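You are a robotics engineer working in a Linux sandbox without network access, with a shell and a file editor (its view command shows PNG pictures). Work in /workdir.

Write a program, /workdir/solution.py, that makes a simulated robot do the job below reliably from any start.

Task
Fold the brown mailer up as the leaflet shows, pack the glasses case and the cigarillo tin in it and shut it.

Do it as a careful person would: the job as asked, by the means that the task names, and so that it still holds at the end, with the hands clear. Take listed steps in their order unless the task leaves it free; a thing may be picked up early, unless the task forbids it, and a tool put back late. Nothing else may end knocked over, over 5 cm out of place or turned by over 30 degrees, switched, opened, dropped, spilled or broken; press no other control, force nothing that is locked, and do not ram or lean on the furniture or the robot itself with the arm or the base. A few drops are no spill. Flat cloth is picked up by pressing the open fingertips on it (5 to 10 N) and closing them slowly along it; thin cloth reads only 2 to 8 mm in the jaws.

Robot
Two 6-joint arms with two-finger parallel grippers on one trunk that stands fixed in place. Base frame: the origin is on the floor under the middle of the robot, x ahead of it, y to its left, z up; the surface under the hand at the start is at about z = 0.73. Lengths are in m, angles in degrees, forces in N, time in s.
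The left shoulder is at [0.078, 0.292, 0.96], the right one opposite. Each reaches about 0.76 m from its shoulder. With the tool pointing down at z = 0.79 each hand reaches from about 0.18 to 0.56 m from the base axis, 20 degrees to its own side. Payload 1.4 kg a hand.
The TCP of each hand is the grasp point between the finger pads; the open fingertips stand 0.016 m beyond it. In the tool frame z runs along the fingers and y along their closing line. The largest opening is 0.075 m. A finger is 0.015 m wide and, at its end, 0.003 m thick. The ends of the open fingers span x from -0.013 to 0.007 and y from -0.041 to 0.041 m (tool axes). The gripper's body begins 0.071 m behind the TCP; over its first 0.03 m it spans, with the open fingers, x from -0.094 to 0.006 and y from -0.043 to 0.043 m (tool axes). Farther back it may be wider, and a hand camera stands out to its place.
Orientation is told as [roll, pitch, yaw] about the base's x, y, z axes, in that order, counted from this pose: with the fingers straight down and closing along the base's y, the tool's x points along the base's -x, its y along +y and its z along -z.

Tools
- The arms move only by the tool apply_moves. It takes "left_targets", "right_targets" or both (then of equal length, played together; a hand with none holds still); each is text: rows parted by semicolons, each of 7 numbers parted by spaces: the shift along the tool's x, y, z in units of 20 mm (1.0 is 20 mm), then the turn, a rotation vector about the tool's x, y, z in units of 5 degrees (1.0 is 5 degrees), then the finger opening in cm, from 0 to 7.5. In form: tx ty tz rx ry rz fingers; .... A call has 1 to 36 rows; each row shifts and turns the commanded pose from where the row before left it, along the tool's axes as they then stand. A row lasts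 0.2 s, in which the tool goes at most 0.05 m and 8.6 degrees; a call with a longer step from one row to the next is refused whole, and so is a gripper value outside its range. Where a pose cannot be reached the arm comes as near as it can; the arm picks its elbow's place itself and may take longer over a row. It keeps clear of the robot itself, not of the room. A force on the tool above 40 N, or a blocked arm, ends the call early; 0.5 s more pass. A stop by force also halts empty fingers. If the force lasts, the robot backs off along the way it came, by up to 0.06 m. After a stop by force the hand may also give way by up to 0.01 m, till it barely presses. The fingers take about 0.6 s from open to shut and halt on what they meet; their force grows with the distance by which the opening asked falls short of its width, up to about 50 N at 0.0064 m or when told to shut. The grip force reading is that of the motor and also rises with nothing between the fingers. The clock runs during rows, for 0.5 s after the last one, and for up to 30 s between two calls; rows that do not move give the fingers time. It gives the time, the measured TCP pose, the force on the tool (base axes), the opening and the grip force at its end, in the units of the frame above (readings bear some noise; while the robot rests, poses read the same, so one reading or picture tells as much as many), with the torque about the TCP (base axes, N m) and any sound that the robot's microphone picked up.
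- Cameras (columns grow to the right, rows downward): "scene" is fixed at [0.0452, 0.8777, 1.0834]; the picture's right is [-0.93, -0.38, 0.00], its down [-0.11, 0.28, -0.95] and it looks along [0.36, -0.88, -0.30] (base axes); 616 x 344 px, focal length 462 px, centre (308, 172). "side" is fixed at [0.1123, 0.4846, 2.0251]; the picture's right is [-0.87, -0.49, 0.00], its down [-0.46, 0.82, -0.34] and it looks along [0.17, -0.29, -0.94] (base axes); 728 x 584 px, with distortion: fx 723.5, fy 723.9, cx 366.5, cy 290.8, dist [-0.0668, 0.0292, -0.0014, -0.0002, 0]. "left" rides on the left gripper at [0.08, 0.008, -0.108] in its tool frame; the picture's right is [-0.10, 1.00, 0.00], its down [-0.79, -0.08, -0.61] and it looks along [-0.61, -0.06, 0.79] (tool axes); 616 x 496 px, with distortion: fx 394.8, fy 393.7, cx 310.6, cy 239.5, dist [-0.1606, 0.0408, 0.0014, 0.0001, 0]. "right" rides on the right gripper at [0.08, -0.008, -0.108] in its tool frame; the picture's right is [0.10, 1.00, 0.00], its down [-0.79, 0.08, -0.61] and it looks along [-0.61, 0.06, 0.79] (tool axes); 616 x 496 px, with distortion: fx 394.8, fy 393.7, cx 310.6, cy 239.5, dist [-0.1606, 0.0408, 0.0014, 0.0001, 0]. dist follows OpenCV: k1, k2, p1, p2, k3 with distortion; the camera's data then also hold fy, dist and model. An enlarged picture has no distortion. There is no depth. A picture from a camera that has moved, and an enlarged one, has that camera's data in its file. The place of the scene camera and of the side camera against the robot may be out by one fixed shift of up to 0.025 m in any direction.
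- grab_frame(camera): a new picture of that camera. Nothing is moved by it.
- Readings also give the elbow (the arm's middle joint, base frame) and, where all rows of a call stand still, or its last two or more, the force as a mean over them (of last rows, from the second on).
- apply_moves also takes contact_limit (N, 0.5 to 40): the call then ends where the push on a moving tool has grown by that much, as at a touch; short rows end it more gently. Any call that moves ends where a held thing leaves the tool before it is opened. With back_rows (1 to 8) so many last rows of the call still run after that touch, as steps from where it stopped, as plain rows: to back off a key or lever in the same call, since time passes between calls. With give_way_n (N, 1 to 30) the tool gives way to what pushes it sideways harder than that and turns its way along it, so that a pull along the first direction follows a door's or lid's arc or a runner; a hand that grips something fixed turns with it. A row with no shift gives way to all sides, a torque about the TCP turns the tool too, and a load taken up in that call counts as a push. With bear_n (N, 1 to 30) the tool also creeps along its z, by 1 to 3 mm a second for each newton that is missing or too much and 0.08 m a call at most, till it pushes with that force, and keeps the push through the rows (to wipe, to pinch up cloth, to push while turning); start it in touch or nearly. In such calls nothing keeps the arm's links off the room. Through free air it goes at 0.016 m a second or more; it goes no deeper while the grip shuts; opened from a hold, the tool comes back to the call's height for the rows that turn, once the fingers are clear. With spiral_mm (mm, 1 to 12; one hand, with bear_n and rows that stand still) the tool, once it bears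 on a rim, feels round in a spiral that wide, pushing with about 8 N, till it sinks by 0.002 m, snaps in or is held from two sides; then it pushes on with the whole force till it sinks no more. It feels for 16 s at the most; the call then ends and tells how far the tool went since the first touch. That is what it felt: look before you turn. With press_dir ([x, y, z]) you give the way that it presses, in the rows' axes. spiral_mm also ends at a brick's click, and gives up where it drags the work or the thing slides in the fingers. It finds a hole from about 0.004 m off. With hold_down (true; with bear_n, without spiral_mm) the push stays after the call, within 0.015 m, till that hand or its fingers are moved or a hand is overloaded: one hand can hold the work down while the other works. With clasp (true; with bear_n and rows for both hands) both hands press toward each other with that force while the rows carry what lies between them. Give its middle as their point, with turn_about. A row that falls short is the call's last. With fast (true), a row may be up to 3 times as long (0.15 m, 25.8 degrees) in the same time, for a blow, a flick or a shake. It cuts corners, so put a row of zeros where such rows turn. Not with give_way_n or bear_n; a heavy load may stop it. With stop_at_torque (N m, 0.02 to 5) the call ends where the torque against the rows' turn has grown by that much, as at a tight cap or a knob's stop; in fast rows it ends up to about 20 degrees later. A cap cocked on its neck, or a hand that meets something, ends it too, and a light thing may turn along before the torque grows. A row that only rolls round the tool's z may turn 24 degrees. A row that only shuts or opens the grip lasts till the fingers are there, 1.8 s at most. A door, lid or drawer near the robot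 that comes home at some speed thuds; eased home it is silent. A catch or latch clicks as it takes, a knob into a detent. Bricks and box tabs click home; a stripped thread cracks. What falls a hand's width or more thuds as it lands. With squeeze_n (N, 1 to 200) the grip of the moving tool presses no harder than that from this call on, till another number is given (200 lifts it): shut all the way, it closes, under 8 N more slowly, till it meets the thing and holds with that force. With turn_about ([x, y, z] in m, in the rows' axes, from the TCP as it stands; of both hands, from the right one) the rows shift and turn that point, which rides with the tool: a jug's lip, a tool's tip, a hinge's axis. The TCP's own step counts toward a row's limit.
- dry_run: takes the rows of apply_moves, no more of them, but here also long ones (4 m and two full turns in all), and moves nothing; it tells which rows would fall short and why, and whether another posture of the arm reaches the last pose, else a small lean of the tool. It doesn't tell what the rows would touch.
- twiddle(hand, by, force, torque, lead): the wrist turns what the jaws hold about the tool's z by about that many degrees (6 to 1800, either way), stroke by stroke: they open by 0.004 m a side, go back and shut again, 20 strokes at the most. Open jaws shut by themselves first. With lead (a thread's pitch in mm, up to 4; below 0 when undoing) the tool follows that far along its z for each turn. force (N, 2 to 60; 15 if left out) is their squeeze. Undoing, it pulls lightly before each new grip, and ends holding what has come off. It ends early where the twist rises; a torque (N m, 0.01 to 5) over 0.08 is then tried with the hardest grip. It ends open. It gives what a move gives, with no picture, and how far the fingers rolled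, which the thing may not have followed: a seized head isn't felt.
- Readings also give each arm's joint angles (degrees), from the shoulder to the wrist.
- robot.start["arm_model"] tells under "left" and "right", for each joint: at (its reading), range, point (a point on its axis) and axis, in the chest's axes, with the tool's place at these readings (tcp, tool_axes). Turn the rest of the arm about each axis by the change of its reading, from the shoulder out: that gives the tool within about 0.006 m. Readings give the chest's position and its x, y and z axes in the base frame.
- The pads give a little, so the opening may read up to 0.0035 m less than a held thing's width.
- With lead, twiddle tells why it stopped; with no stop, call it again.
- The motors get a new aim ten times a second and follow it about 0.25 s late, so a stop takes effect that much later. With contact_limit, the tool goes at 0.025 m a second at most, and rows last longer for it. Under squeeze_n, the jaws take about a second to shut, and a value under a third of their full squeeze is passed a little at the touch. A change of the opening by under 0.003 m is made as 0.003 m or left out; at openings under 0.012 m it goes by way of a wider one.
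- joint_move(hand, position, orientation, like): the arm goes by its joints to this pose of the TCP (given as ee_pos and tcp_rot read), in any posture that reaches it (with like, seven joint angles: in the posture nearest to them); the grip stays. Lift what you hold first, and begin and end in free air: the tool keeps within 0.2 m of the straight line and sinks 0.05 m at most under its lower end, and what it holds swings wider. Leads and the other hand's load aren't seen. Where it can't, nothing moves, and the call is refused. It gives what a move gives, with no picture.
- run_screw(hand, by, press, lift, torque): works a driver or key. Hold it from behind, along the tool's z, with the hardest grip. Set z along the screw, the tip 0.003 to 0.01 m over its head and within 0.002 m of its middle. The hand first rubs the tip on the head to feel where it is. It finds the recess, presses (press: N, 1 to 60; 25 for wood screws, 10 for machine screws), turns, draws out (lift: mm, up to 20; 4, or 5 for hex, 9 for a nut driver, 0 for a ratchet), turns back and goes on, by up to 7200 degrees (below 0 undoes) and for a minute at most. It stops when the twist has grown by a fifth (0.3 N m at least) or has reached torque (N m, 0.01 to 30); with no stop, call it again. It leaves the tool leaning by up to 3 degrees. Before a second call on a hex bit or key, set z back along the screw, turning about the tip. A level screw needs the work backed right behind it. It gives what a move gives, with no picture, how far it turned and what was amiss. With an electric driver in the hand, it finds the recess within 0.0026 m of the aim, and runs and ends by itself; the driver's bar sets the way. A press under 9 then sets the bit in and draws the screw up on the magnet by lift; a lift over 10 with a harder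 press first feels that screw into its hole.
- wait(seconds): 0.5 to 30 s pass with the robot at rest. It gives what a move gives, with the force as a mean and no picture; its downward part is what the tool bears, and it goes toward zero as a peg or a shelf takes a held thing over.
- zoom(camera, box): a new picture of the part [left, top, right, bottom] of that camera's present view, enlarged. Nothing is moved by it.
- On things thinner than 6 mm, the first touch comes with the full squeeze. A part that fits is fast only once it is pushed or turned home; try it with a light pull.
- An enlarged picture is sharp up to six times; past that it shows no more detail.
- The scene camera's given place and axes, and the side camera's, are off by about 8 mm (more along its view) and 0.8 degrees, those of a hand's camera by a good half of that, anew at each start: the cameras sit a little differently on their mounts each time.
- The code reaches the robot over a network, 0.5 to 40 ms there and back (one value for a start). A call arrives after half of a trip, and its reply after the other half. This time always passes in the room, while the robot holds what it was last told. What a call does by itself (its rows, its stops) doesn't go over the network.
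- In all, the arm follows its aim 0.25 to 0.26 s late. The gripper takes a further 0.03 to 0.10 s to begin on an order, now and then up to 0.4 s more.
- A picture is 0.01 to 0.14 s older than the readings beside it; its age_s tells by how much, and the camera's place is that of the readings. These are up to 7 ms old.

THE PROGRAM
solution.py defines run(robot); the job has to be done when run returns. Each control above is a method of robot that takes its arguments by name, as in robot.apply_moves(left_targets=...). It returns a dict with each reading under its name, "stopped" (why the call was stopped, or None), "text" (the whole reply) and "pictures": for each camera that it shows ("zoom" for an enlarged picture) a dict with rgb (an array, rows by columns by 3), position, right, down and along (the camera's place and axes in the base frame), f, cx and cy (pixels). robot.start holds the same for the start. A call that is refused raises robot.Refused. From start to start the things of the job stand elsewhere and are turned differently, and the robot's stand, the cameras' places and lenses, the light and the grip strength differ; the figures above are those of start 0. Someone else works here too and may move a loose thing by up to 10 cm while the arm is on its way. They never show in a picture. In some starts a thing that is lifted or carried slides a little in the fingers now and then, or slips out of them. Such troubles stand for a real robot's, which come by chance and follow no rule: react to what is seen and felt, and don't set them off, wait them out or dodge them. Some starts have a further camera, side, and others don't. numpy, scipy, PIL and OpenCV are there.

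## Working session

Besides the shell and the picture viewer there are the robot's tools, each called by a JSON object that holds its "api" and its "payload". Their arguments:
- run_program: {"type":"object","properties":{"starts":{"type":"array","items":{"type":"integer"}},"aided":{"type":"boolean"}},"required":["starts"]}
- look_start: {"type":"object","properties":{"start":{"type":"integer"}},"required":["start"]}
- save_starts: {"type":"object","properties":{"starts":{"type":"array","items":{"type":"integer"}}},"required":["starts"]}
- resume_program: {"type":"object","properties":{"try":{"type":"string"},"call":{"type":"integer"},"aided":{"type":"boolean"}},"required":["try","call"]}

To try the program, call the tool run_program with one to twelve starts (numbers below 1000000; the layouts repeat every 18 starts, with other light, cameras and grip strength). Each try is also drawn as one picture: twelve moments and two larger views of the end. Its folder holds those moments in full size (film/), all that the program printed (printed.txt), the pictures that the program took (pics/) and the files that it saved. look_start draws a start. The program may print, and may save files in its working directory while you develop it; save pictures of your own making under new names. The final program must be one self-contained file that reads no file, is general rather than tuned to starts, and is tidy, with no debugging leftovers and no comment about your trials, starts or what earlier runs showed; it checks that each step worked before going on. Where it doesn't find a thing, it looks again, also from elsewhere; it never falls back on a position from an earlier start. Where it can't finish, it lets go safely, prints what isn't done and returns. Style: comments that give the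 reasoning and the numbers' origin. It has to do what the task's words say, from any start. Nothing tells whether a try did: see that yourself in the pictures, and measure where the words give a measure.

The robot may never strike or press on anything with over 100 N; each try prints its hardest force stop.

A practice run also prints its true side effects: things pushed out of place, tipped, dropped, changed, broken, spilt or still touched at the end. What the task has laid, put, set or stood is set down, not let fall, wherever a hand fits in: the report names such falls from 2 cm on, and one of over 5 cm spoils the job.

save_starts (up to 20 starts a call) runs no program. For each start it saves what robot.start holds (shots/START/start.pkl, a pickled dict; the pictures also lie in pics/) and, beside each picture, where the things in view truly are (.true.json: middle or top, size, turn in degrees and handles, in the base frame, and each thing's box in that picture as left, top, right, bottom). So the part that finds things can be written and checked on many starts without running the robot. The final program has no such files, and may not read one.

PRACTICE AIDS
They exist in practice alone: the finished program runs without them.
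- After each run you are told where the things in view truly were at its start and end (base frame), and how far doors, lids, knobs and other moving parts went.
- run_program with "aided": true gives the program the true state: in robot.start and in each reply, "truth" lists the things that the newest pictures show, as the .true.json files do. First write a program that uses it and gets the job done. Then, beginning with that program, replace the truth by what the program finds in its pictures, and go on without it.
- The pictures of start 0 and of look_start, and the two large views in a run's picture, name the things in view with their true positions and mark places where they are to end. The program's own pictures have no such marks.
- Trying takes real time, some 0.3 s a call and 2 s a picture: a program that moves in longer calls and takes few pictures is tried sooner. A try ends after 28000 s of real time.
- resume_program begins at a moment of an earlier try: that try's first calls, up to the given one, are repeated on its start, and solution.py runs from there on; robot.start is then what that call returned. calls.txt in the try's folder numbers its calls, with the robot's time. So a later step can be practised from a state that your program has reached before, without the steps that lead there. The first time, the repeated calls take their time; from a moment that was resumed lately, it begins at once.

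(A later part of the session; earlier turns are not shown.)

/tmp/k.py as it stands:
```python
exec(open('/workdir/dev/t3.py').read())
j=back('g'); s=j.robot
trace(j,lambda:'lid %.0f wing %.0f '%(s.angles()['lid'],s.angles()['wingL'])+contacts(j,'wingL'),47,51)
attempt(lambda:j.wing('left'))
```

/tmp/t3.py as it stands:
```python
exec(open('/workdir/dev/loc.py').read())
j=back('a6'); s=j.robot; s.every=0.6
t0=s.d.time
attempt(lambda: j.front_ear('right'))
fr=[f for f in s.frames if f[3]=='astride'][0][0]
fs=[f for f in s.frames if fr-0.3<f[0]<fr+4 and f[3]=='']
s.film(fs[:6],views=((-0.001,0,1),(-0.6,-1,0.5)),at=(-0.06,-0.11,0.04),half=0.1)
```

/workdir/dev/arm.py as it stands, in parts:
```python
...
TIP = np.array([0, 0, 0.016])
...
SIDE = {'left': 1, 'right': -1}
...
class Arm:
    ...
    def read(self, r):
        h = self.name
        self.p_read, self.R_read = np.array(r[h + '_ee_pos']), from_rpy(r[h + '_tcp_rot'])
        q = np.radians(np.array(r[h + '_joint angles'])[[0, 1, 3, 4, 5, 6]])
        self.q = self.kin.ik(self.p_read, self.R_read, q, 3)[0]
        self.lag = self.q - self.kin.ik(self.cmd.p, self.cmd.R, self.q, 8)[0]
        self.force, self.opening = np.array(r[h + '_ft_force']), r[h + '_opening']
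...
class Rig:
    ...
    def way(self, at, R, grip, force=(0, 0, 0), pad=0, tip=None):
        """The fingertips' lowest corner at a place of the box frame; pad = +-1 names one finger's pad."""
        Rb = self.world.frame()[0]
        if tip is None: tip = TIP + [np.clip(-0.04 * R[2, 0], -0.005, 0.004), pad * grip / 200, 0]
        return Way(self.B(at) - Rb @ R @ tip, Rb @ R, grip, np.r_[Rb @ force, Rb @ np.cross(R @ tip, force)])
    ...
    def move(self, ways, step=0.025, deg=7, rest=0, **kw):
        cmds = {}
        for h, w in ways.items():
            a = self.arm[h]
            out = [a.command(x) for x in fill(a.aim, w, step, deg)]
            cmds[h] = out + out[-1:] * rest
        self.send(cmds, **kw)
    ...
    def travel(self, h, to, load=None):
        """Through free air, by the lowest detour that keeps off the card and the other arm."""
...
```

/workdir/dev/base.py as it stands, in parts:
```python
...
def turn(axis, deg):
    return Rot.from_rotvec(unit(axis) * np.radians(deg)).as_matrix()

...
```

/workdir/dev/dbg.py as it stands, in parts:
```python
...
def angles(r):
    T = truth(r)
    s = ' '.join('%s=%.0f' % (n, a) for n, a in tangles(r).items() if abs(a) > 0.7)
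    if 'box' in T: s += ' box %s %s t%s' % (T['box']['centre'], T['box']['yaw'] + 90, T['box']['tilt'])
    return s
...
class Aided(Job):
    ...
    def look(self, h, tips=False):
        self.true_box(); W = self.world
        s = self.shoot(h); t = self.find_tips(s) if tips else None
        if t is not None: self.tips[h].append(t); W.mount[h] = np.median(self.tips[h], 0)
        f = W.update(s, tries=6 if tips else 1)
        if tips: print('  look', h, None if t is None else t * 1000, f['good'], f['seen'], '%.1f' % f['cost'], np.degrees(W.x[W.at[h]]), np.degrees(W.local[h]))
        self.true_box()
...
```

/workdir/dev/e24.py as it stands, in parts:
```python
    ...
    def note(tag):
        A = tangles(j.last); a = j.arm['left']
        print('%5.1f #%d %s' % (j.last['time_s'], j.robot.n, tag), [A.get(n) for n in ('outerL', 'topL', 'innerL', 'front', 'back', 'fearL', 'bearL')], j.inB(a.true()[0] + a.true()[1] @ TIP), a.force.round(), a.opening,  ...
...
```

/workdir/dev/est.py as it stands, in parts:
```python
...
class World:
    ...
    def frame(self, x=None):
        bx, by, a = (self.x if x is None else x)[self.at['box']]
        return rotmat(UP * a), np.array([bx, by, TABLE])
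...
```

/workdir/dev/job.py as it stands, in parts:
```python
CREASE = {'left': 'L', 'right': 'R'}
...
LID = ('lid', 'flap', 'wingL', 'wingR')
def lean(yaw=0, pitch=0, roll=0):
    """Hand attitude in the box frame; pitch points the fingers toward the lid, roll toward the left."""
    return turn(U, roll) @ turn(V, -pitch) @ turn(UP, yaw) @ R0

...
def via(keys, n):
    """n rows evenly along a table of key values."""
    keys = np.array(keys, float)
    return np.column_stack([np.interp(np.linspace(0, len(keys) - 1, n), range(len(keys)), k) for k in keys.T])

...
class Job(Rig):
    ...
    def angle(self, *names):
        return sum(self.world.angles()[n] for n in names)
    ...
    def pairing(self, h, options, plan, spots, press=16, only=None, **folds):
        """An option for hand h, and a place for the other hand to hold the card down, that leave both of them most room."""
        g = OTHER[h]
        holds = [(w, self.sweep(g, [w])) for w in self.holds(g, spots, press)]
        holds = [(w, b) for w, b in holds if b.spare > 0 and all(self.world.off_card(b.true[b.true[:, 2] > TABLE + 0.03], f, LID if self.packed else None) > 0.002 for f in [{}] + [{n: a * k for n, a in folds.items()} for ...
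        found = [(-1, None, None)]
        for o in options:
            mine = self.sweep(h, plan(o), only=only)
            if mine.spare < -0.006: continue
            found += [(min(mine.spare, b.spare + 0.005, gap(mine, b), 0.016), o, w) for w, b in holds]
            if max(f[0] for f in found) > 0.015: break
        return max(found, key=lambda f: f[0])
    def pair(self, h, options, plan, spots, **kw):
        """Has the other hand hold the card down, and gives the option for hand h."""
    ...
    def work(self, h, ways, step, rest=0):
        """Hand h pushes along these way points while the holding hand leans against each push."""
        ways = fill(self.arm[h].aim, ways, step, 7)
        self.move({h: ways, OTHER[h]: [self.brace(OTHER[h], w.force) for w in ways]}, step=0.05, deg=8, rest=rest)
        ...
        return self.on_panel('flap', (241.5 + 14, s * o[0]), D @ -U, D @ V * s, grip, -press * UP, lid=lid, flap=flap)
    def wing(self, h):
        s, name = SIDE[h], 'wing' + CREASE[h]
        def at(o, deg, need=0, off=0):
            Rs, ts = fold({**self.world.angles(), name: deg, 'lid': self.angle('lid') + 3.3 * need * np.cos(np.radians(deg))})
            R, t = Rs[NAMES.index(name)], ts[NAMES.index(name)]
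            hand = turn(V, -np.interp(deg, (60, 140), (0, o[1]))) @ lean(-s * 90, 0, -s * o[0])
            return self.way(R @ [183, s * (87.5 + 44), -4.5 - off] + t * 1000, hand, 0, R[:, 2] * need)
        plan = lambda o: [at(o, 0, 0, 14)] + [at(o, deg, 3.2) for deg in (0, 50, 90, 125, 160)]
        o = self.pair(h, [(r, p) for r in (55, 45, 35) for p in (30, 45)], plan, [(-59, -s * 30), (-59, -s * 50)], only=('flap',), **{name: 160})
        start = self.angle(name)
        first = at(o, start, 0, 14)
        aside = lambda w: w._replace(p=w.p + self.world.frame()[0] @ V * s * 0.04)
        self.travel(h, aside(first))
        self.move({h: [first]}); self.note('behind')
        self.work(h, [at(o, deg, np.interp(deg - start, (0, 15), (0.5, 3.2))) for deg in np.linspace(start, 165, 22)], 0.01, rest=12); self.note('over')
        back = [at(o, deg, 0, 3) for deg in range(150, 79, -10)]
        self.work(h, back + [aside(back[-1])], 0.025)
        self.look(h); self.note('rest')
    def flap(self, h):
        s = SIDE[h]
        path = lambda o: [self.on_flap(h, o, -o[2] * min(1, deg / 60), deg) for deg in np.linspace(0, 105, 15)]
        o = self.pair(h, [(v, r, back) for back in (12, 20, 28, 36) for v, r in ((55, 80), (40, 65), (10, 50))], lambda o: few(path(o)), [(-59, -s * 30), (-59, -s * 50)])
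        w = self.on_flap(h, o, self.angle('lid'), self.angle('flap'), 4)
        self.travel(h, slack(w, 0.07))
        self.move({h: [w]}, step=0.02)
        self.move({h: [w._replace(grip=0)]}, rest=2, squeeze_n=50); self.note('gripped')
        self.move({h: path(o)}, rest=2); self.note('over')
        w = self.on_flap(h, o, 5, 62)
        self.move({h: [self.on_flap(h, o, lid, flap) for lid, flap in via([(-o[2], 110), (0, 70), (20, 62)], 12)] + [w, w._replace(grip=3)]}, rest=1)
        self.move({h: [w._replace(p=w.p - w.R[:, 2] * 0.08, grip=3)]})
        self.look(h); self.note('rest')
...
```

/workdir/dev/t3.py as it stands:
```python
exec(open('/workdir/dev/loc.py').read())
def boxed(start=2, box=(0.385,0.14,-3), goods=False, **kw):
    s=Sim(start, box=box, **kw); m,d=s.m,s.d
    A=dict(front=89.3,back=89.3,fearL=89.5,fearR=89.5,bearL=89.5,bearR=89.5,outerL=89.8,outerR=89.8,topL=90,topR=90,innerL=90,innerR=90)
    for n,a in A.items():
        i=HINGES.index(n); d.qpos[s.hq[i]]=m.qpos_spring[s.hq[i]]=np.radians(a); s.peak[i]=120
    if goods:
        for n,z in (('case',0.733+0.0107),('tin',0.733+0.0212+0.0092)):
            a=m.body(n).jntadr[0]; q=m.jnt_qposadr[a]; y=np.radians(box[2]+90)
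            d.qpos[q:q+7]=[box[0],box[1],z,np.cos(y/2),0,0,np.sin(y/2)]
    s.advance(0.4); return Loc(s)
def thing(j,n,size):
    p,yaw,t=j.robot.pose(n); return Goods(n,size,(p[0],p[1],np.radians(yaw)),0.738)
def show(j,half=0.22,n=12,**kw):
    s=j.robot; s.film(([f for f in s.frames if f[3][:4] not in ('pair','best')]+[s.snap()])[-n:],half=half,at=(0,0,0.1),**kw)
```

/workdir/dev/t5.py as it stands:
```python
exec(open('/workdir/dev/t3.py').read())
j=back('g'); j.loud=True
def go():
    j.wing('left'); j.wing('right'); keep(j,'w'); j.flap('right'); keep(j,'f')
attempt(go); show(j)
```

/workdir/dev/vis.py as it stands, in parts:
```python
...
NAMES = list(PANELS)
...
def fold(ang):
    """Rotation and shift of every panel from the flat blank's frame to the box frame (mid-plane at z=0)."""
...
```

```bash
cd /workdir/dev; python3 - <<'EOF'
s=open('job.py').read()
s=s.replace("hand = turn(V, -np.interp(deg, (60, 140), (0, o[1]))) @ lean(-s * 90, 0, -s * o[0])","hand = turn(V, -np.interp(deg, (30, 150), o[1:])) @ lean(-s * 90, 0, -s * o[0])")
s=s.replace("R @ [183, s * (87.5 + 44), -4.5 - off]","R @ [176, s * (87.5 + 45), -4.5 - off]")
s=s.replace("[(r, p) for r in (55, 45, 35) for p in (30, 45)]","[(r, a, b) for a in (-20, -10) for r in (35, 45, 25, 55) for b in (30, 45)]")
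open('job.py','w').write(s)
EOF
python3 /tmp/k.py | cut -c1-400; python3 t5.py | cut -c1-600
```

```text
 38.6 pair 0.010 (35, -10, 30) hold [-59. -27.  43.] [  0. -40.  90.] |  | box 383 141 -2.7 t0 | 
   47.2 lid -0 wing -0 
 47.2 behind | front=91 | box 382 141 -3.1 t0 | case/tin:0.9 front/Rfp1:18.7 front/Rfm0:21.0 front/Rfm1:25.8 front/Rfp0:17.4 front/topL:1.2 front/topR:1.2
   47.4 lid -0 wing -0 
   47.6 lid 0 wing 0 wingL/left_fm1 at [ 60.9 144.6 155.8] n[10.  2.  1.] N0.1 T0.1
   47.8 lid 2 wing 3 wingL/left_fm0 at [ 53.9 132.7 119.9] n[10.  0.  1.] N0.7 T0.5
   48.0 lid 4 wing 6 wingL/left_fm0 at [ 48.7 132.7 119.5] n[10.  1.  1.] N1.5 T0.4
   48.2 lid 8 wing 11 wingL/left_fm0 at [ 40.7 132.3 118.2] n[10.  2.  2.] N1.6 T1.1
   48.4 lid 10 wing 15 wingL/left_fm0 at [ 35.7 131.9 117. ] n[9. 3. 2.] N1.9 T1.3
   48.6 lid 12 wing 16 wingL/left_fm0 at [ 34.4 121.4 123.3] n[9. 3. 2.] N4.1 T1.5
   48.8 lid 12 wing 16 wingL/left_fm0 at [ 33.1 120.2 122.6] n[9. 3. 2.] N4.4 T3.1
   49.0 lid 13 wing 19 
   49.2 lid 13 wing 23 wingL/left_fm0 at [ 30.5 115.9 122.5] n[9. 4. 2.] N5.2 T3.3
   49.4 lid 13 wing 24 wingL/left_fm0 at [ 30.9 114.4 122.8] n[9. 4. 2.] N4.6 T3.2
   49.6 lid 15 wing 21 wingL/left_fm0 at [ 31.8 114.1 123.1] n[9. 3. 3.] N3.9 T2.7
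   49.8 lid 17 wing 18 wingL/left_fm0 at [ 33.3 112.  124.8] n[9. 3. 3.] N3.1 T2.2
   50.0 lid 19 wing 15 wingL/left_fm0 at [ 34.4 108.4 128.1] n[9. 2. 3.] N2.4 T1.7
   50.2 lid 20 wing 15 wingL/left_fm1 at [ 17.4 123.4 161.1] n[9. 2. 4.] N1.5 T1.0
   50.4 lid 21 wing 13 wingL/left_fm1 at [ 18.5 131.1 162.1] n[8. 2. 5.] N0.6 T0.4
   50.6 lid 20 wing 10 wingL/left_fm1 at [ 22.8 128.1 168.2] n[8. 2. 6.] N0.4 T0.3
   50.8 lid 19 wing 7 
 54.9 over | back=87 lid=14 flap=6 wingL=7 | box 387 136 -5.5 t13 | front/Rfp0:23.3 front/Rfp1:22.5 front/Rfm0:25.5 front/Rfm1:16.7 case/tin:0.9 front/topL:5.7 front/topR:6.0 back/topL:3.9 back/topR:3.9 Lfm0/wingL:4.8 bearL/outerL:0.3 bearR/outerR:0.3 fearR/outerR:0.1 flap/Lfm3:19.6 bearR/innerR:8.1 front/innerL:2.1 front/innerR:2.1 Lfm1/wingL:1.4 flap/R31:3.2
 57.6 rest | back=91 lid=11 flap=0 wingL=16 | box 380 141 -1.6 t5 | front/topL:5.5 front/innerL:1.7 front/topR:5.7 front/innerR:1.7 front/Rfp0:20.8 front/Rfp1:30.0 front/Rfm0:33.1 front/Rfm1:30.2 flap/Lfm3:16.3 case/tin:0.8 Lfm2/wingL:3.1 flap/R31:3.3 back/topL:2.9 back/topR:2.9 flap/Lfp3:3.0 Lfm1/wingL:3.3 Lfm0/wingL:2.9 front/Rfm2:20.2 bearR/outerR:0.4 front/Rfp2:4.4 bearL/outerL:0.3
 38.6 pair 0.010 (35, -10, 30) hold [-59. -27.  43.] [  0. -40.  90.] |  | box 383 141 -2.7 t0 | 
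 47.2 behind | front=91 | box 382 141 -3.1 t0 | case/tin:0.9 front/Rfp1:18.7 front/Rfm0:21.0 front/Rfm1:25.8 front/Rfp0:17.4 front/topL:1.2 front/topR:1.2
 54.9 over | back=87 lid=14 flap=6 wingL=7 | box 387 136 -5.5 t13 | front/Rfp0:23.3 front/Rfp1:22.5 front/Rfm0:25.5 front/Rfm1:16.7 case/tin:0.9 front/topL:5.7 front/topR:6.0 back/topL:3.9 back/topR:3.9 Lfm0/wingL:4.8 bearL/outerL:0.3 bearR/outerR:0.3 fearR/outerR:0.1 flap/Lfm3:19.6 bearR/innerR:8.1 front/innerL:2.1 front/innerR:2.1 Lfm1/wingL:1.4 flap/R31:3.2
 57.6 rest | back=91 lid=11 flap=0 wingL=16 | box 380 141 -1.6 t5 | front/topL:5.5 front/innerL:1.7 front/topR:5.7 front/innerR:1.7 front/Rfp0:20.8 front/Rfp1:30.0 front/Rfm0:33.1 front/Rfm1:30.2 flap/Lfm3:16.3 case/tin:0.8 Lfm2/wingL:3.1 flap/R31:3.3 back/topL:2.9 back/topR:2.9 flap/Lfp3:3.0 Lfm1/wingL:3.3 Lfm0/wingL:2.9 front/Rfm2:20.2 bearR/outerR:0.4 front/Rfp2:4.4 bearL/outerL:0.3
 57.6 pair 0.016 (55, -20, 45) hold [-59.  26.  43.] [-0. 40. 90.] |  | box 380 141 -1.6 t5 | 
HALT the left arm cannot reach [394. 274. 860.]
```

```bash
cd /workdir/dev; python3 - <<'EOF'
s=open('job.py').read()
s=s.replace("R @ [176, s * (87.5 + 45), -4.5 - off] + t * 1000, hand, 0, R[:, 2] * need)","R @ [178, s * (87.5 + np.interp(deg, (0, 40, 100), (48, 52, 45))), -4.5 - off] + t * 1000, hand, 0, R @ [0, s * 0.3 * (deg < 120), 1] * need)")
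s=s.replace("np.interp(deg - start, (0, 15), (0.5, 3.2))) for deg in np.linspace(start, 165, 22)","np.interp(deg - start, (0, 15), (1, 3.4))) for deg in np.linspace(start, 165, 26)")
s=s.replace("3.3 * need * np.cos","3 * need * np.cos")
open('job.py','w').write(s)
EOF
sed -i 's/,47,51)/,47,53.5)/' /tmp/k.py; python3 /tmp/k.py | cut -c1-400
```

```text
 38.6 pair 0.009 (35, -10, 30) hold [-59. -27.  43.] [  0. -40.  90.] |  | box 383 141 -2.7 t0 | 
   47.2 lid -0 wing -0 
 47.2 behind | front=91 | box 382 141 -3.1 t0 | case/tin:0.9 front/Rfp1:18.7 front/Rfm0:21.0 front/Rfm1:25.8 front/Rfp0:17.4 front/topL:1.2 front/topR:1.2
   47.4 lid -0 wing -0 
   47.6 lid 0 wing 1 wingL/left_fm0 at [ 58.5 135.4 122. ] n[10.  0.  0.] N0.2 T0.1
   47.8 lid 4 wing 6 wingL/left_fm0 at [ 48.9 136.  121.7] n[10.  1.  1.] N1.3 T0.9
   48.0 lid 8 wing 12 wingL/left_fm0 at [ 39.9 135.9 120.4] n[10.  2.  2.] N1.8 T1.2
   48.2 lid 10 wing 15 wingL/left_fm0 at [ 33.  136.1 119.3] n[9. 3. 2.] N3.1 T1.1
   48.4 lid 12 wing 17 wingL/left_fm0 at [ 30.2 126.7 124.9] n[9. 3. 2.] N3.8 T0.7
   48.6 lid 12 wing 19 wingL/left_fm0 at [ 27.4 126.2 124.2] n[9. 3. 2.] N3.5 T1.9
   48.8 lid 13 wing 26 wingL/left_fm0 at [ 23.4 124.5 122.9] n[9. 4. 2.] N4.0 T0.3
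   49.0 lid 11 wing 33 wingL/left_fm0 at [ 20.1 121.7 122.1] n[8. 6. 2.] N4.2 T2.1
   49.2 lid 9 wing 43 wingL/left_fm0 at [ 15.9 117.9 121.1] n[7. 7. 1.] N4.5 T2.6
   49.4 lid 11 wing 50 wingL/left_fm0 at [ 11.3 110.2 151.2] n[6. 8. 1.] N2.3 T1.1; wingL/left_fm1 at [ 11.3 110.2 151.2] n[6. 8. 1.] N2.3 T1.1
   49.6 lid 12 wing 50 wingL/left_fm0 at [ 10.1 109.5 150.2] n[6. 8. 2.] N2.2 T1.3; wingL/left_fm1 at [ 10.1 109.5 150.2] n[6. 8. 2.] N2.2 T1.3
   49.8 lid 14 wing 50 wingL/left_fm1 at [  9.4 106.4 158.1] n[6. 8. 2.] N4.8 T3.4
   50.0 lid 16 wing 52 wingL/topL at [49.5 89.  75.2] n[  0.   0. -10.] N3.3 T1.3; wingL/left_fm1 at [  7.6 104.  158.7] n[6. 8. 2.] N4.3 T2.1
   50.2 lid 17 wing 51 wingL/topL at [50.3 87.6 77.6] n[  0.   1. -10.] N3.1 T1.6; wingL/left_fm1 at [  7.3 101.3 160.8] n[6. 8. 2.] N5.2 T3.7
   50.4 lid 18 wing 50 wingL/topL at [51.  86.  80.7] n[  0.   1. -10.] N0.9 T0.4; wingL/left_fm1 at [  9.3  96.9 165.6] n[6. 7. 3.] N4.7 T3.3
   50.6 lid 18 wing 46 wingL/left_fm1 at [ 12.6  92.4 171.3] n[6. 7. 3.] N4.8 T3.4
   50.8 lid 17 wing 41 wingL/left_fm1 at [ 16.7  87.7 177.2] n[7. 6. 4.] N4.0 T2.8
   51.0 lid 17 wing 35 wingL/left_fm1 at [ 20.6  82.5 183.1] n[7. 5. 4.] N2.6 T1.8
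   51.2 lid 17 wing 30 wingL/left_fm1 at [ 24.   76.8 188.6] n[8. 5. 5.] N1.7 T1.2
   51.4 lid 16 wing 24 
   51.6 lid 15 wing 23 
   51.8 lid 14 wing 23 
   52.0 lid 13 wing 23 
   52.2 lid 11 wing 23 
   52.4 lid 10 wing 23 
   52.6 lid 8 wing 23 
   52.8 lid 7 wing 23 
   53.0 lid 7 wing 23 
   53.2 lid 7 wing 23 
   53.4 lid 7 wing 23 
 56.0 over | back=91 lid=7 flap=2 wingL=23 | box 387 136 -5.8 t13 | front/Rfp0:19.5 front/Rfp1:21.5 front/Rfm0:27.4 front/Rfm1:17.1 case/tin:0.8 front/topL:6.1 front/topR:6.2 Lfm0/wingL:4.3 back/topL:3.9 back/topR:4.0 fearL/outerL:0.1 fearR/outerR:0.1 flap/Lfp3:15.5 Lfm1/wingL:5.0 front/innerL:2.2 front/innerR:2.5 topL/wingL:4.4 fearL/innerL:0.2 bearL/innerL:0.3
 58.7 rest | flap=0 | box 382 142 -2.5 t7 | front/topL:5.7 front/innerL:1.9 front/topR:5.7 front/innerR:1.9 front/Rfp0:17.9 front/Rfp1:20.2 front/Rfm0:24.9 front/Rfm1:21.7 back/topL:3.1 back/topR:3.2 flap/Lfp3:12.3 case/tin:1.4 Lfm3/wingL:1.9 Lfm1/wingL:5.1 topL/wingL:4.5 flap/Lfm3:1.8 Lfm0/wingL:2.2
```

```bash
cd /workdir/dev; python3 - <<'EOF'
s=open('job.py').read()
s=s.replace("hand = turn(V, -np.interp(deg, (30, 150), o[1:])) @ lean(-s * 90, 0, -s * o[0])","hand = turn(V, -np.interp(deg, (30, 150), o[2:])) @ lean(s * o[0], 0, -s * o[1])")
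s=s.replace("[(r, a, b) for a in (-20, -10) for r in (35, 45, 25, 55) for b in (30, 45)]","[(y, r, a, b) for y in (65, 50) for a in (-15, -5) for r in (25, 15, 35) for b in (40, 30)]")
open('job.py','w').write(s)
EOF
python3 /tmp/k.py | cut -c1-400
```

```text
 38.6 pair 0.016 (65, 25, -5, 40) hold [-59. -27.  43.] [  0. -40.  90.] |  | box 383 141 -2.7 t0 | 
 46.4 behind | front=91 | box 382 141 -3.1 t0 | case/tin:0.9 front/Rfp1:18.7 front/Rfm0:21.0 front/Rfm1:20.6 front/Rfp0:17.4
   47.0 lid 5 wing 6 wingL/left_fp0 at [ 47.5 127.3 126.8] n[10.  1.  1.] N1.6 T1.1
   47.2 lid 9 wing 10 wingL/left_fp0 at [ 39.2 127.7 125.5] n[10.  2.  2.] N2.1 T1.4
   47.4 lid 13 wing 15 wingL/left_fp0 at [ 32.5 128.1 123.9] n[9. 3. 2.] N3.4 T1.0
   47.6 lid 12 wing 17 wingL/left_fp0 at [ 28.3 128.4 123. ] n[9. 3. 2.] N3.7 T1.8
   47.8 lid 14 wing 25 wingL/left_fp0 at [ 23.7 126.9 121.6] n[9. 4. 2.] N3.9 T0.2
   48.0 lid 11 wing 31 wingL/left_fp0 at [ 19.5 125.  120.5] n[8. 5. 2.] N3.8 T2.7
   48.2 lid 11 wing 40 wingL/left_fp0 at [ 15.1 122.  119.2] n[7. 7. 2.] N3.7 T0.6
   48.4 lid 9 wing 49 wingL/left_fp0 at [ 11.1 117.8 118.3] n[6. 8. 1.] N2.1 T1.5
   48.6 lid 8 wing 58 wingL/left_fp0 at [  7.8 112.8 118. ] n[5. 9. 1.] N2.4 T1.7
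   48.8 lid 6 wing 66 wingL/left_fm0 at [  9.8 105.5 119.4] n[4. 9. 1.] N2.5 T1.5
   49.0 lid 5 wing 74 wingL/left_fm0 at [  8.5 100.5 119.6] n[ 3. 10.  0.] N2.0 T1.4
   49.2 lid 4 wing 83 wingL/left_fm0 at [  7.9  94.6 120.2] n[ 1. 10.  0.] N3.6 T1.2
   49.4 lid 3 wing 90 wingL/left_fm0 at [  8.1  88.8 121.1] n[-0. 10. -0.] N3.5 T1.5
   49.6 lid 2 wing 97 wingL/left_fm0 at [  9.   83.  122.1] n[-1. 10. -0.] N3.4 T1.3
   49.8 lid 1 wing 104 wingL/left_fm0 at [ 10.7  77.5 123.3] n[-2. 10. -0.] N3.5 T1.6
   50.0 lid -0 wing 110 wingL/left_fm0 at [ 12.9  72.1 124.4] n[-3.  9. -0.] N3.6 T1.8
   50.2 lid -1 wing 115 wingL/left_fm0 at [ 15.9  67.2 125.7] n[-4.  9. -0.] N3.5 T1.8
   50.4 lid -1 wing 120 wingL/left_fm0 at [ 20.1  62.5 127.3] n[-5.  9.  0.] N2.7 T1.8
   50.6 lid -1 wing 124 wingL/left_fm0 at [ 27.7  59.6 129.4] n[-5.  8.  0.] N1.8 T1.3
   50.8 lid -1 wing 126 wingL/left_fm0 at [ 35.9  57.7 131.4] n[-6.  8.  1.] N2.9 T2.0
   51.0 lid -3 wing 131 wingL/left_fm0 at [ 40.2  53.9 132.5] n[-6.  8.  1.] N3.2 T1.3
   51.2 lid -5 wing 135 wingL/left_fm0 at [ 44.5  50.9 133.3] n[-7.  7.  1.] N3.2 T1.1
   51.4 lid -6 wing 139 wingL/left_fm0 at [ 49.2  48.7 134.7] n[-7.  7.  2.] N3.3 T1.0
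   51.6 lid -7 wing 144 wingL/left_fm0 at [ 54.   45.6 135.1] n[-8.  6.  2.] N3.3 T1.3
   51.8 lid -9 wing 149 wingL/left_fm0 at [ 67.3  53.4 136.2] n[-8.  5.  2.] N4.3 T2.3
   52.0 lid -12 wing 151 wingL/left_fm0 at [ 71.7  53.5 137.3] n[-8.  5.  3.] N3.9 T1.5
   52.2 lid -11 wing 148 wingL/left_fm0 at [ 66.3  43.8 137.7] n[-8.  5.  3.] N2.5 T0.8
   52.4 lid -8 wing 148 wingL/left_fm0 at [ 66.9  43.6 137.2] n[-8.  6.  2.] N3.0 T1.4
   52.6 lid -8 wing 147 wingL/left_fm0 at [ 67.   43.8 137.6] n[-8.  6.  2.] N3.0 T2.1
   52.8 lid -8 wing 148 wingL/left_fm0 at [ 67.5  43.8 138. ] n[-8.  6.  2.] N2.8 T2.0
   53.0 lid -8 wing 148 wingL/left_fm0 at [ 68.   43.8 138.1] n[-8.  5.  2.] N2.5 T1.7
   53.2 lid -8 wing 148 wingL/left_fm0 at [ 68.4  43.8 138.3] n[-8.  6.  2.] N2.7 T1.4
   53.4 lid -8 wing 149 wingL/left_fm0 at [ 68.8  43.8 138.3] n[-8.  5.  2.] N3.2 T1.7
 55.2 over | back=83 lid=-9 topL=88 innerL=92 wingL=149 topR=88 innerR=92 | box 389 136 -4.4 t0 | front/Rfp0:21.3 front/Rfp1:25.5 front/Rfm0:24.9 front/Rfm1:27.1 case/tin:0.8 front/topL:4.4 front/topR:4.4 Lfp1/wingL:0.5 back/topL:3.7 back/topR:3.7 Lfp0/wingL:4.1 Lfm0/wingL:4.2 bearL/topL:5.2 bearR/topR:5.4 bearR/outerR:0.1 fearL/outerL:0.1 fearR/outerR:0.1
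 57.9 rest | lid=-1 wingL=84 | box 388 136 -4.1 t0 | front/Rfp0:18.0 front/Rfp1:18.3 front/Rfm0:22.5 front/Rfm1:19.5 Lfm0/wingL:3.1 bearL/topL:4.5 bearR/topR:4.7 case/tin:0.8 bearR/outerR:0.1 bearL/outerL:0.1
```

```bash
cd /workdir/dev; python3 - <<'EOF'
s=open('job.py').read()
old=s[s.index("    def wing(self"):s.index("    def flap(self")]
new='''    def wing(self, h):
        s, name = SIDE[h], 'wing' + CREASE[h]
        def at(o, deg, need=0, off=0, grip=7.5):
            """The front finger's innermost corner on the wing's outer face; the other finger stays behind the lid."""
            Rs, ts = fold({**self.world.angles(), name: deg, 'lid': self.angle('lid') + 3 * need * np.cos(np.radians(deg))})
            R, t = Rs[NAMES.index(name)], ts[NAMES.index(name)]
            hand = lean(s * o[0], 0, -s * o[1])
            tip = TIP + [-0.005 * s * np.sign(hand[1, 0]), -np.sign(hand[0, 1]) * grip / 200, 0]
            spot = [o[2], s * (87.5 + np.interp(deg, (40, 100, 140, 175), (48, 45, 42, 30))), -np.interp(deg, (0, 90), (6, 1.5)) - off]
            return self.way(R @ spot + t * 1000, hand, grip, R @ [0, s * 0.3 * (deg < 100), 1] * need, tip=tip)
        plan = lambda o: [at(o, 0, 0, 14)] + [at(o, deg, 3.2) for deg in (0, 50, 90, 125)] + [at(o, 175, 0, 0, 0.6)]
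        options = [(90, roll, u) for roll in (45, 38, 32) for u in (172, 182)] + [(-90, roll, u) for roll in (75, 68, 62) for u in (172, 182)]
        o = self.pair(h, options, plan, [(-59, -s * 30), (-59, -s * 50)], only=('flap',), **{name: 160})
        start = self.angle(name)
        first = at(o, start, 0, 14)
        aside = lambda w: w._replace(p=w.p + self.world.frame()[0] @ V * s * 0.04)
        self.travel(h, aside(first))
        self.move({h: [first]}); self.note('behind')
        ways = [at(o, deg, np.interp(deg - start, (0, 15), (1, 3.2))) for deg in np.linspace(start, 125, 20)]
        ways += [at(o, deg, need, 0, grip) for deg, need, grip in via([(130, 3.2, 7), (145, 3, 3.5), (160, 1, 1.8), (175, 0, 0.6)], 10)]
        self.work(h, ways, 0.01); self.note('over')
        self.move({h: [ways[-1]._replace(grip=0)]}, rest=10, squeeze_n=12); self.note('pinched')
        back = [at(o, deg, 0, 3, grip) for deg, grip in via([(160, 2.5), (135, 5), (110, 7), (85, 7.5)], 7)]
        self.work(h, back + [aside(back[-1])], 0.025)
        self.look(h); self.note('rest')
'''
s=s.replace(old,new)
open('job.py','w').write(s)
EOF
sed -i 's/,47,53.5)/,46.5,53.5)/' /tmp/k.py; python3 /tmp/k.py | cut -c1-400
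```

```text
 38.6 pair 0.016 (90, 38, 182) hold [-59. -26.  42.] [  0. -25.  90.] |  | box 383 141 -2.7 t0 | 
   46.8 lid -0 wing -0 
 46.8 behind |  | box 380 141 -3.1 t0 | case/tin:1.0 front/Rfp1:18.7 front/Rfm1:25.6 front/Rfp0:16.4 front/Rfm0:21.4
   47.0 lid -0 wing -0 
   47.2 lid 0 wing 0 
   47.4 lid 3 wing 4 wingL/left_fp0 at [ 48.9 145.1 140. ] n[10.  1.  1.] N0.8 T0.6
   47.6 lid 7 wing 9 wingL/left_fp0 at [ 41.4 135.4 126.3] n[10.  1.  1.] N1.9 T0.8
   47.8 lid 8 wing 12 wingL/left_fp0 at [ 34.7 135.2 125.3] n[10.  2.  2.] N2.6 T1.5
   48.0 lid 11 wing 16 wingL/left_fp0 at [ 29.9 134.7 123.5] n[9. 3. 2.] N3.0 T0.4
   48.2 lid 10 wing 20 wingL/left_fp0 at [ 26.2 133.7 122.2] n[9. 3. 2.] N3.4 T0.9
   48.4 lid 8 wing 27 wingL/left_fp0 at [ 22.  131.9 121. ] n[9. 4. 2.] N3.6 T2.5
   48.6 lid 6 wing 35 wingL/left_fp0 at [ 17.6 128.5 120.2] n[8. 6. 1.] N3.5 T1.9
   48.8 lid 5 wing 44 wingL/left_fp0 at [ 13.5 124.  119.9] n[7. 7. 1.] N3.5 T1.5
   49.0 lid 4 wing 52 wingL/left_fp0 at [ 10.3 118.8 120. ] n[6. 8. 1.] N3.3 T1.2
   49.2 lid 2 wing 60 wingL/left_fp0 at [  7.6 113.2 120.7] n[5. 9. 0.] N2.7 T0.7
   49.4 lid 1 wing 68 wingL/left_fp0 at [  5.8 106.9 121.4] n[4. 9. 0.] N1.7 T0.7
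   49.6 lid 0 wing 76 wingL/left_fp0 at [  5.7 100.8 122.1] n[ 2. 10.  0.] N3.1 T0.6
   49.8 lid -1 wing 83 wingL/left_fp0 at [  5.7  94.7 123.5] n[ 1. 10.  0.] N3.2 T0.6
   50.0 lid -1 wing 89 wingL/left_fp0 at [  7.5  88.9 124.8] n[ 0. 10. -0.] N3.3 T0.4
   50.2 lid -1 wing 95 wingL/left_fp0 at [ 13.4  83.8 126.1] n[-1. 10.  0.] N3.5 T0.4
   50.4 lid -0 wing 100 wingL/left_fp0 at [ 17.6  78.9 127.1] n[-2. 10.  0.] N3.2 T0.4
   50.6 lid -0 wing 105 wingL/left_fp0 at [ 23.9  74.5 128.8] n[-2. 10.  0.] N2.5 T0.5
   50.8 lid -2 wing 112 wingL/left_fp0 at [ 29.8  69.9 131.1] n[-3.  9.  1.] N3.0 T1.7
   51.0 lid -4 wing 118 wingL/left_fp0 at [ 33.4  64.7 131.9] n[-4.  9.  1.] N3.3 T2.0
   51.2 lid -4 wing 124 wingL/left_fp0 at [ 36.5  60.8 131.5] n[-5.  8.  1.] N3.2 T1.2
   51.4 lid -5 wing 129 wingL/left_fp0 at [ 41.8  57.6 132.1] n[-6.  8.  1.] N3.2 T0.8
   51.6 lid -5 wing 133 wingL/left_fp0 at [ 45.   56.2 132.8] n[-6.  7.  1.] N3.1 T1.3
   51.8 lid -2 wing 140 wingL/left_fp0 at [ 49.4  55.8 133.2] n[-7.  7.  1.] N3.7 T0.6
   52.0 lid 0 wing 145 wingL/left_fp0 at [ 51.5  55.7 133.1] n[-8.  6.  1.] N4.0 T1.5
   52.2 lid 2 wing 152 wingL/left_fp0 at [ 53.8  55.5 132.8] n[-9.  5.  1.] N3.7 T1.7
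   52.4 lid 4 wing 158 wingL/left_fp0 at [ 54.9  55.4 132.6] n[-9.  4.  0.] N3.9 T2.1
   52.6 lid 4 wing 163 wingL/left_fp0 at [ 55.6  55.4 132.3] n[-9.  3.  0.] N4.1 T0.9
   52.8 lid 4 wing 167 wingL/left_fp0 at [ 54.9  55.5 132.4] n[-10.   2.  -0.] N4.1 T1.5
   53.0 lid 2 wing 174 wingL/left_fp0 at [ 55.3  55.7 132.5] n[-10.   1.  -0.] N5.4 T0.5
 53.5 over | lid=2 wingL=174 | box 381 140 -3.9 t0 | front/Rfp0:20.2 front/Rfp1:20.1 front/Rfm0:23.8 front/Rfm1:21.3 case/tin:0.7 back/topL:2.8 back/topR:2.8 Lfp0/wingL:7.7 front/topL:1.6 front/topR:1.5 fearR/outerR:0.1 bearL/outerL:0.5 bearR/outerR:0.4 bearL/topL:3.2 bearR/topR:3.2 Lfm1/lid:6.3 Lfm0/lid:3.1
 56.2 pinched | wingL=180 | box 382 140 -3.6 t0 | front/Rfp0:16.7 front/Rfp1:17.0 front/Rfm0:22.0 front/Rfm1:21.4 Lfm0/lid:7.8 Lfm1/lid:6.0 Lfp0/wingL:13.6 case/tin:0.8 Lfm0/wingL:3.9 Lfm1/wingL:2.1 Lfp0/lid:1.7 Lfp1/wingL:3.8 Lfp1/lid:0.5
 58.5 rest | lid=0 wingL=102 | box 381 140 -3.5 t0 | front/Rfp0:14.6 front/Rfp1:16.9 front/Rfm0:20.5 front/Rfm1:21.4 Lfm0/lid:3.1 Lfm1/lid:1.3 Lfp0/wingL:5.4 case/tin:0.8
```

```bash
cd /workdir/dev; python3 t5.py | cut -c1-520
```

```text
 38.6 pair 0.016 (90, 38, 182) hold [-59. -26.  42.] [  0. -25.  90.] |  | box 383 141 -2.7 t0 | 
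 46.8 behind |  | box 380 141 -3.1 t0 | case/tin:1.0 front/Rfp1:18.7 front/Rfm1:25.6 front/Rfp0:16.4 front/Rfm0:21.4
 53.5 over | lid=2 wingL=174 | box 381 140 -3.9 t0 | front/Rfp0:20.2 front/Rfp1:20.1 front/Rfm0:23.8 front/Rfm1:21.3 case/tin:0.7 back/topL:2.8 back/topR:2.8 Lfp0/wingL:7.7 front/topL:1.6 front/topR:1.5 fearR/outerR:0.1 bearL/outerL:0.5 bearR/outerR:0.4 bearL/topL:3.2 bearR/topR:3.2 Lfm1/lid:6.3 Lfm0/lid:3.1
 56.2 pinched | wingL=180 | box 382 140 -3.6 t0 | front/Rfp0:16.7 front/Rfp1:17.0 front/Rfm0:22.0 front/Rfm1:21.4 Lfm0/lid:7.8 Lfm1/lid:6.0 Lfp0/wingL:13.6 case/tin:0.8 Lfm0/wingL:3.9 Lfm1/wingL:2.1 Lfp0/lid:1.7 Lfp1/wingL:3.8 Lfp1/lid:0.5
 58.5 rest | lid=0 wingL=102 | box 381 140 -3.5 t0 | front/Rfp0:14.6 front/Rfp1:16.9 front/Rfm0:20.5 front/Rfm1:21.4 Lfm0/lid:3.1 Lfm1/lid:1.3 Lfp0/wingL:5.4 case/tin:0.8
 58.5 pair 0.016 (-90, 75, 172) hold [-59.  25.  42.] [-0. 25. 90.] |  | box 381 140 -3.5 t0 | 
 61.1 free |  | box 381 141 -3.5 t0 | front/Rfp0:14.2 front/Rfp1:16.0 front/Rfm0:17.4 front/Rfm1:21.5 case/tin:0.9
 74.8 behind | topL=101 innerL=79 | box 390 142 -2.9 t1 | case/tin:1.3 Lfm1/topL:9.8 Lfm2/topL:18.3 fearL/innerL:2.1 bearL/innerL:2.3 front/Lfp0:14.0 front/topL:3.2 front/topR:3.1 front/Lfp2:8.8 front/Lfp1:14.8 front/Lfm0:10.7 front/Lfm1:14.1 fearL/outerL:0.1 front/Lfm2:9.0 bearL/outerL:0.1
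 81.5 over | back=91 wingR=2 | box 392 143 -2.2 t0 | front/Lfp0:29.5 front/Lfp1:14.9 front/Lfp2:10.4 front/Lfm0:28.7 front/Lfm1:46.1 front/Lfm2:42.7 fearL/innerL:1.8 bearL/innerL:2.6 Lfm2/topL:15.1 case/tin:0.6 fearL/outerL:0.1 Rfp0/wingR:3.7 bearL/outerL:0.1 back/topL:1.9 back/topR:2.1 R50/wingR:5.5 lid/Rfp0:1.3 Rfm3/wingR:0.7 Rfm2/wingR:1.1
 84.2 pinched |  | box 391 142 -2.8 t0 | front/Lfp0:13.8 front/Lfp1:15.0 front/Lfp2:9.8 front/Lfm0:12.5 front/Lfm1:14.1 front/Lfm2:8.3 fearL/innerL:1.0 back/topL:1.6 back/topR:2.1 lid/Rfm0:6.0 R50/wingR:7.9 Rfm0/wingR:3.6 Rfm1/wingR:5.3 Rfm2/wingR:1.9 Rfm3/wingR:2.4 bearL/innerL:1.4 Lfm2/topL:15.9 case/tin:0.6 lid/Rfp0:11.5 lid/Rfm1:2.6 fearL/outerL:0.1 bearL/outerL:0.1
 86.5 rest | wingR=0 | box 392 143 -2.9 t0 | front/Lfp0:13.6 front/Lfp1:17.2 front/Lfp2:9.9 front/Lfm0:16.8 front/Lfm1:14.5 front/Lfm2:10.4 fearL/outerL:0.2 fearL/innerL:1.9 back/topL:0.2 back/topR:0.6 bearL/outerL:0.1 bearL/innerL:2.4 Lfm2/topL:19.3 case/tin:0.6 R50/wingR:8.3
 86.5 best 0.007 (55, 80, 12) |  | box 392 143 -2.9 t0 | 
 91.6 gripped | front=88 | box 394 143 -3.3 t0 | front/Lfp0:14.1 front/Lfp1:14.4 front/Lfp2:12.4 front/Lfm0:15.8 front/Lfm1:14.3 front/Lfm2:14.4 fearL/outerL:0.2 fearL/innerL:1.5 bearL/outerL:0.1 bearL/innerL:2.1 Lfm2/topL:18.6 case/tin:0.6 flap/Rfp0:25.2 flap/Rfm0:18.5 flap/Rfm1:21.7 flap/Rfp1:16.1
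 96.9 over | back=86 flap=98 | box 397 145 -2.1 t0 | front/Lfp0:13.7 front/Lfp1:16.8 front/Lfp2:11.1 front/Lfm0:18.8 front/Lfm1:14.8 front/Lfm2:9.0 fearL/outerL:0.2 fearL/innerL:2.1 flap/Rfp0:27.3 flap/Rfp1:26.4 flap/Rfm0:25.2 flap/Rfm1:21.6 bearL/outerL:1.8 bearL/innerL:2.1 Lfm2/topL:29.4 case/tin:0.8 bearL/topL:6.7
102.1 rest | back=91 flap=52 | box 394 142 -4.1 t0 | front/Lfp0:15.9 front/Lfp1:17.0 front/Lfp2:10.1 front/Lfm0:16.7 front/Lfm1:15.2 front/Lfm2:9.1 fearL/outerL:0.2 fearL/innerL:2.0 flap/Rfp0:18.0 flap/Rfp1:16.9 flap/Rfm0:20.5 flap/Rfm1:21.0 bearL/outerL:1.0 bearL/topL:6.6 bearL/innerL:2.7 Lfm2/topL:23.6 case/tin:0.6 back/topL:2.0 back/topR:2.4 L50/wingL:2.8
```

```bash
cd /workdir/dev; python3 - <<'EOF'
s=open('job.py').read()
s=s.replace("f, LID if self.packed else None) > 0.002 for f","f, NAMES[2:] if self.packed else None) > 0.002 for f")
s=s.replace("""        start = self.angle(name)
        first = at(o, start, 0, 14)
        aside = lambda w: w._replace(p=w.p + self.world.frame()[0] @ V * s * 0.04)
        self.travel(h, aside(first))
        self.move({h: [first]}); self.note('behind')
""","""        aside = lambda w: w._replace(p=w.p + self.world.frame()[0] @ V * s * 0.04)
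        self.travel(h, aside(at(o, self.angle(name), 0, 14)))
        self.look(h)
        start = self.angle(name)
        self.move({h: [at(o, start, 0, 14)]}); self.note('behind')
""")
s=s.replace("[(-59, -s * 30), (-59, -s * 50)]","[(-59, -s * 30), (-59, -s * 50), (-59, s * 25)]")
open('job.py','w').write(s)
EOF
python3 -c "
exec(open('loc.py').read()); print(NAMES)"; python3 t5.py | cut -c1-520
```

```text
['base', 'front', 'back', 'lid', 'flap', 'fearL', 'bearL', 'outerL', 'topL', 'innerL', 'wingL', 'fearR', 'bearR', 'outerR', 'topR', 'innerR', 'wingR']
 38.6 pair 0.016 (90, 38, 182) hold [-59. -26.  42.] [  0. -25.  90.] |  | box 383 141 -2.7 t0 | 
 46.8 behind |  | box 380 141 -3.1 t0 | case/tin:1.0 front/Rfp1:18.7 front/Rfm1:25.6 front/Rfp0:16.4 front/Rfm0:21.4
 53.5 over | wingL=173 | box 382 140 -3.9 t0 | front/Rfp0:17.8 front/Rfp1:18.9 front/Rfm0:22.2 front/Rfm1:26.0 case/tin:0.8 Lfp0/wingL:7.6 back/topL:3.0 back/topR:3.0 front/topL:1.3 front/topR:1.3 bearL/outerL:0.1 bearR/outerR:0.1 bearL/topL:3.7 bearR/topR:3.7 Lfm1/lid:13.4 Lfm2/lid:10.4 Lfm0/lid:6.4
 56.2 pinched | lid=2 wingL=180 | box 382 141 -3.5 t0 | front/Rfp0:18.2 front/Rfp1:17.1 front/Rfm0:20.5 front/Rfm1:21.8 Lfm0/lid:8.9 Lfm1/lid:3.9 Lfp0/wingL:13.2 case/tin:0.5 Lfm0/wingL:1.7 Lfm1/wingL:1.0 Lfp0/lid:1.8 Lfp1/wingL:3.9 Lfp1/lid:0.9
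 58.5 rest | wingL=102 | box 382 141 -3.5 t0 | front/Rfp0:16.7 front/Rfp1:16.9 front/Rfm0:20.3 front/Rfm1:21.4 Lfm0/lid:3.4 Lfm1/lid:1.1 Lfp0/wingL:5.4 case/tin:0.9 Lfm2/lid:1.4
 58.5 pair 0.016 (-90, 75, 172) hold [-59.  26.  42.] [ -0. -25. -90.] |  | box 382 141 -3.5 t0 | 
 61.1 free |  | box 381 141 -3.5 t0 | front/Rfp0:14.3 front/Rfp1:15.8 front/Rfm0:17.3 front/Rfm1:21.7 case/tin:0.9
HALT the left arm cannot reach [406. 255. 854.]
```

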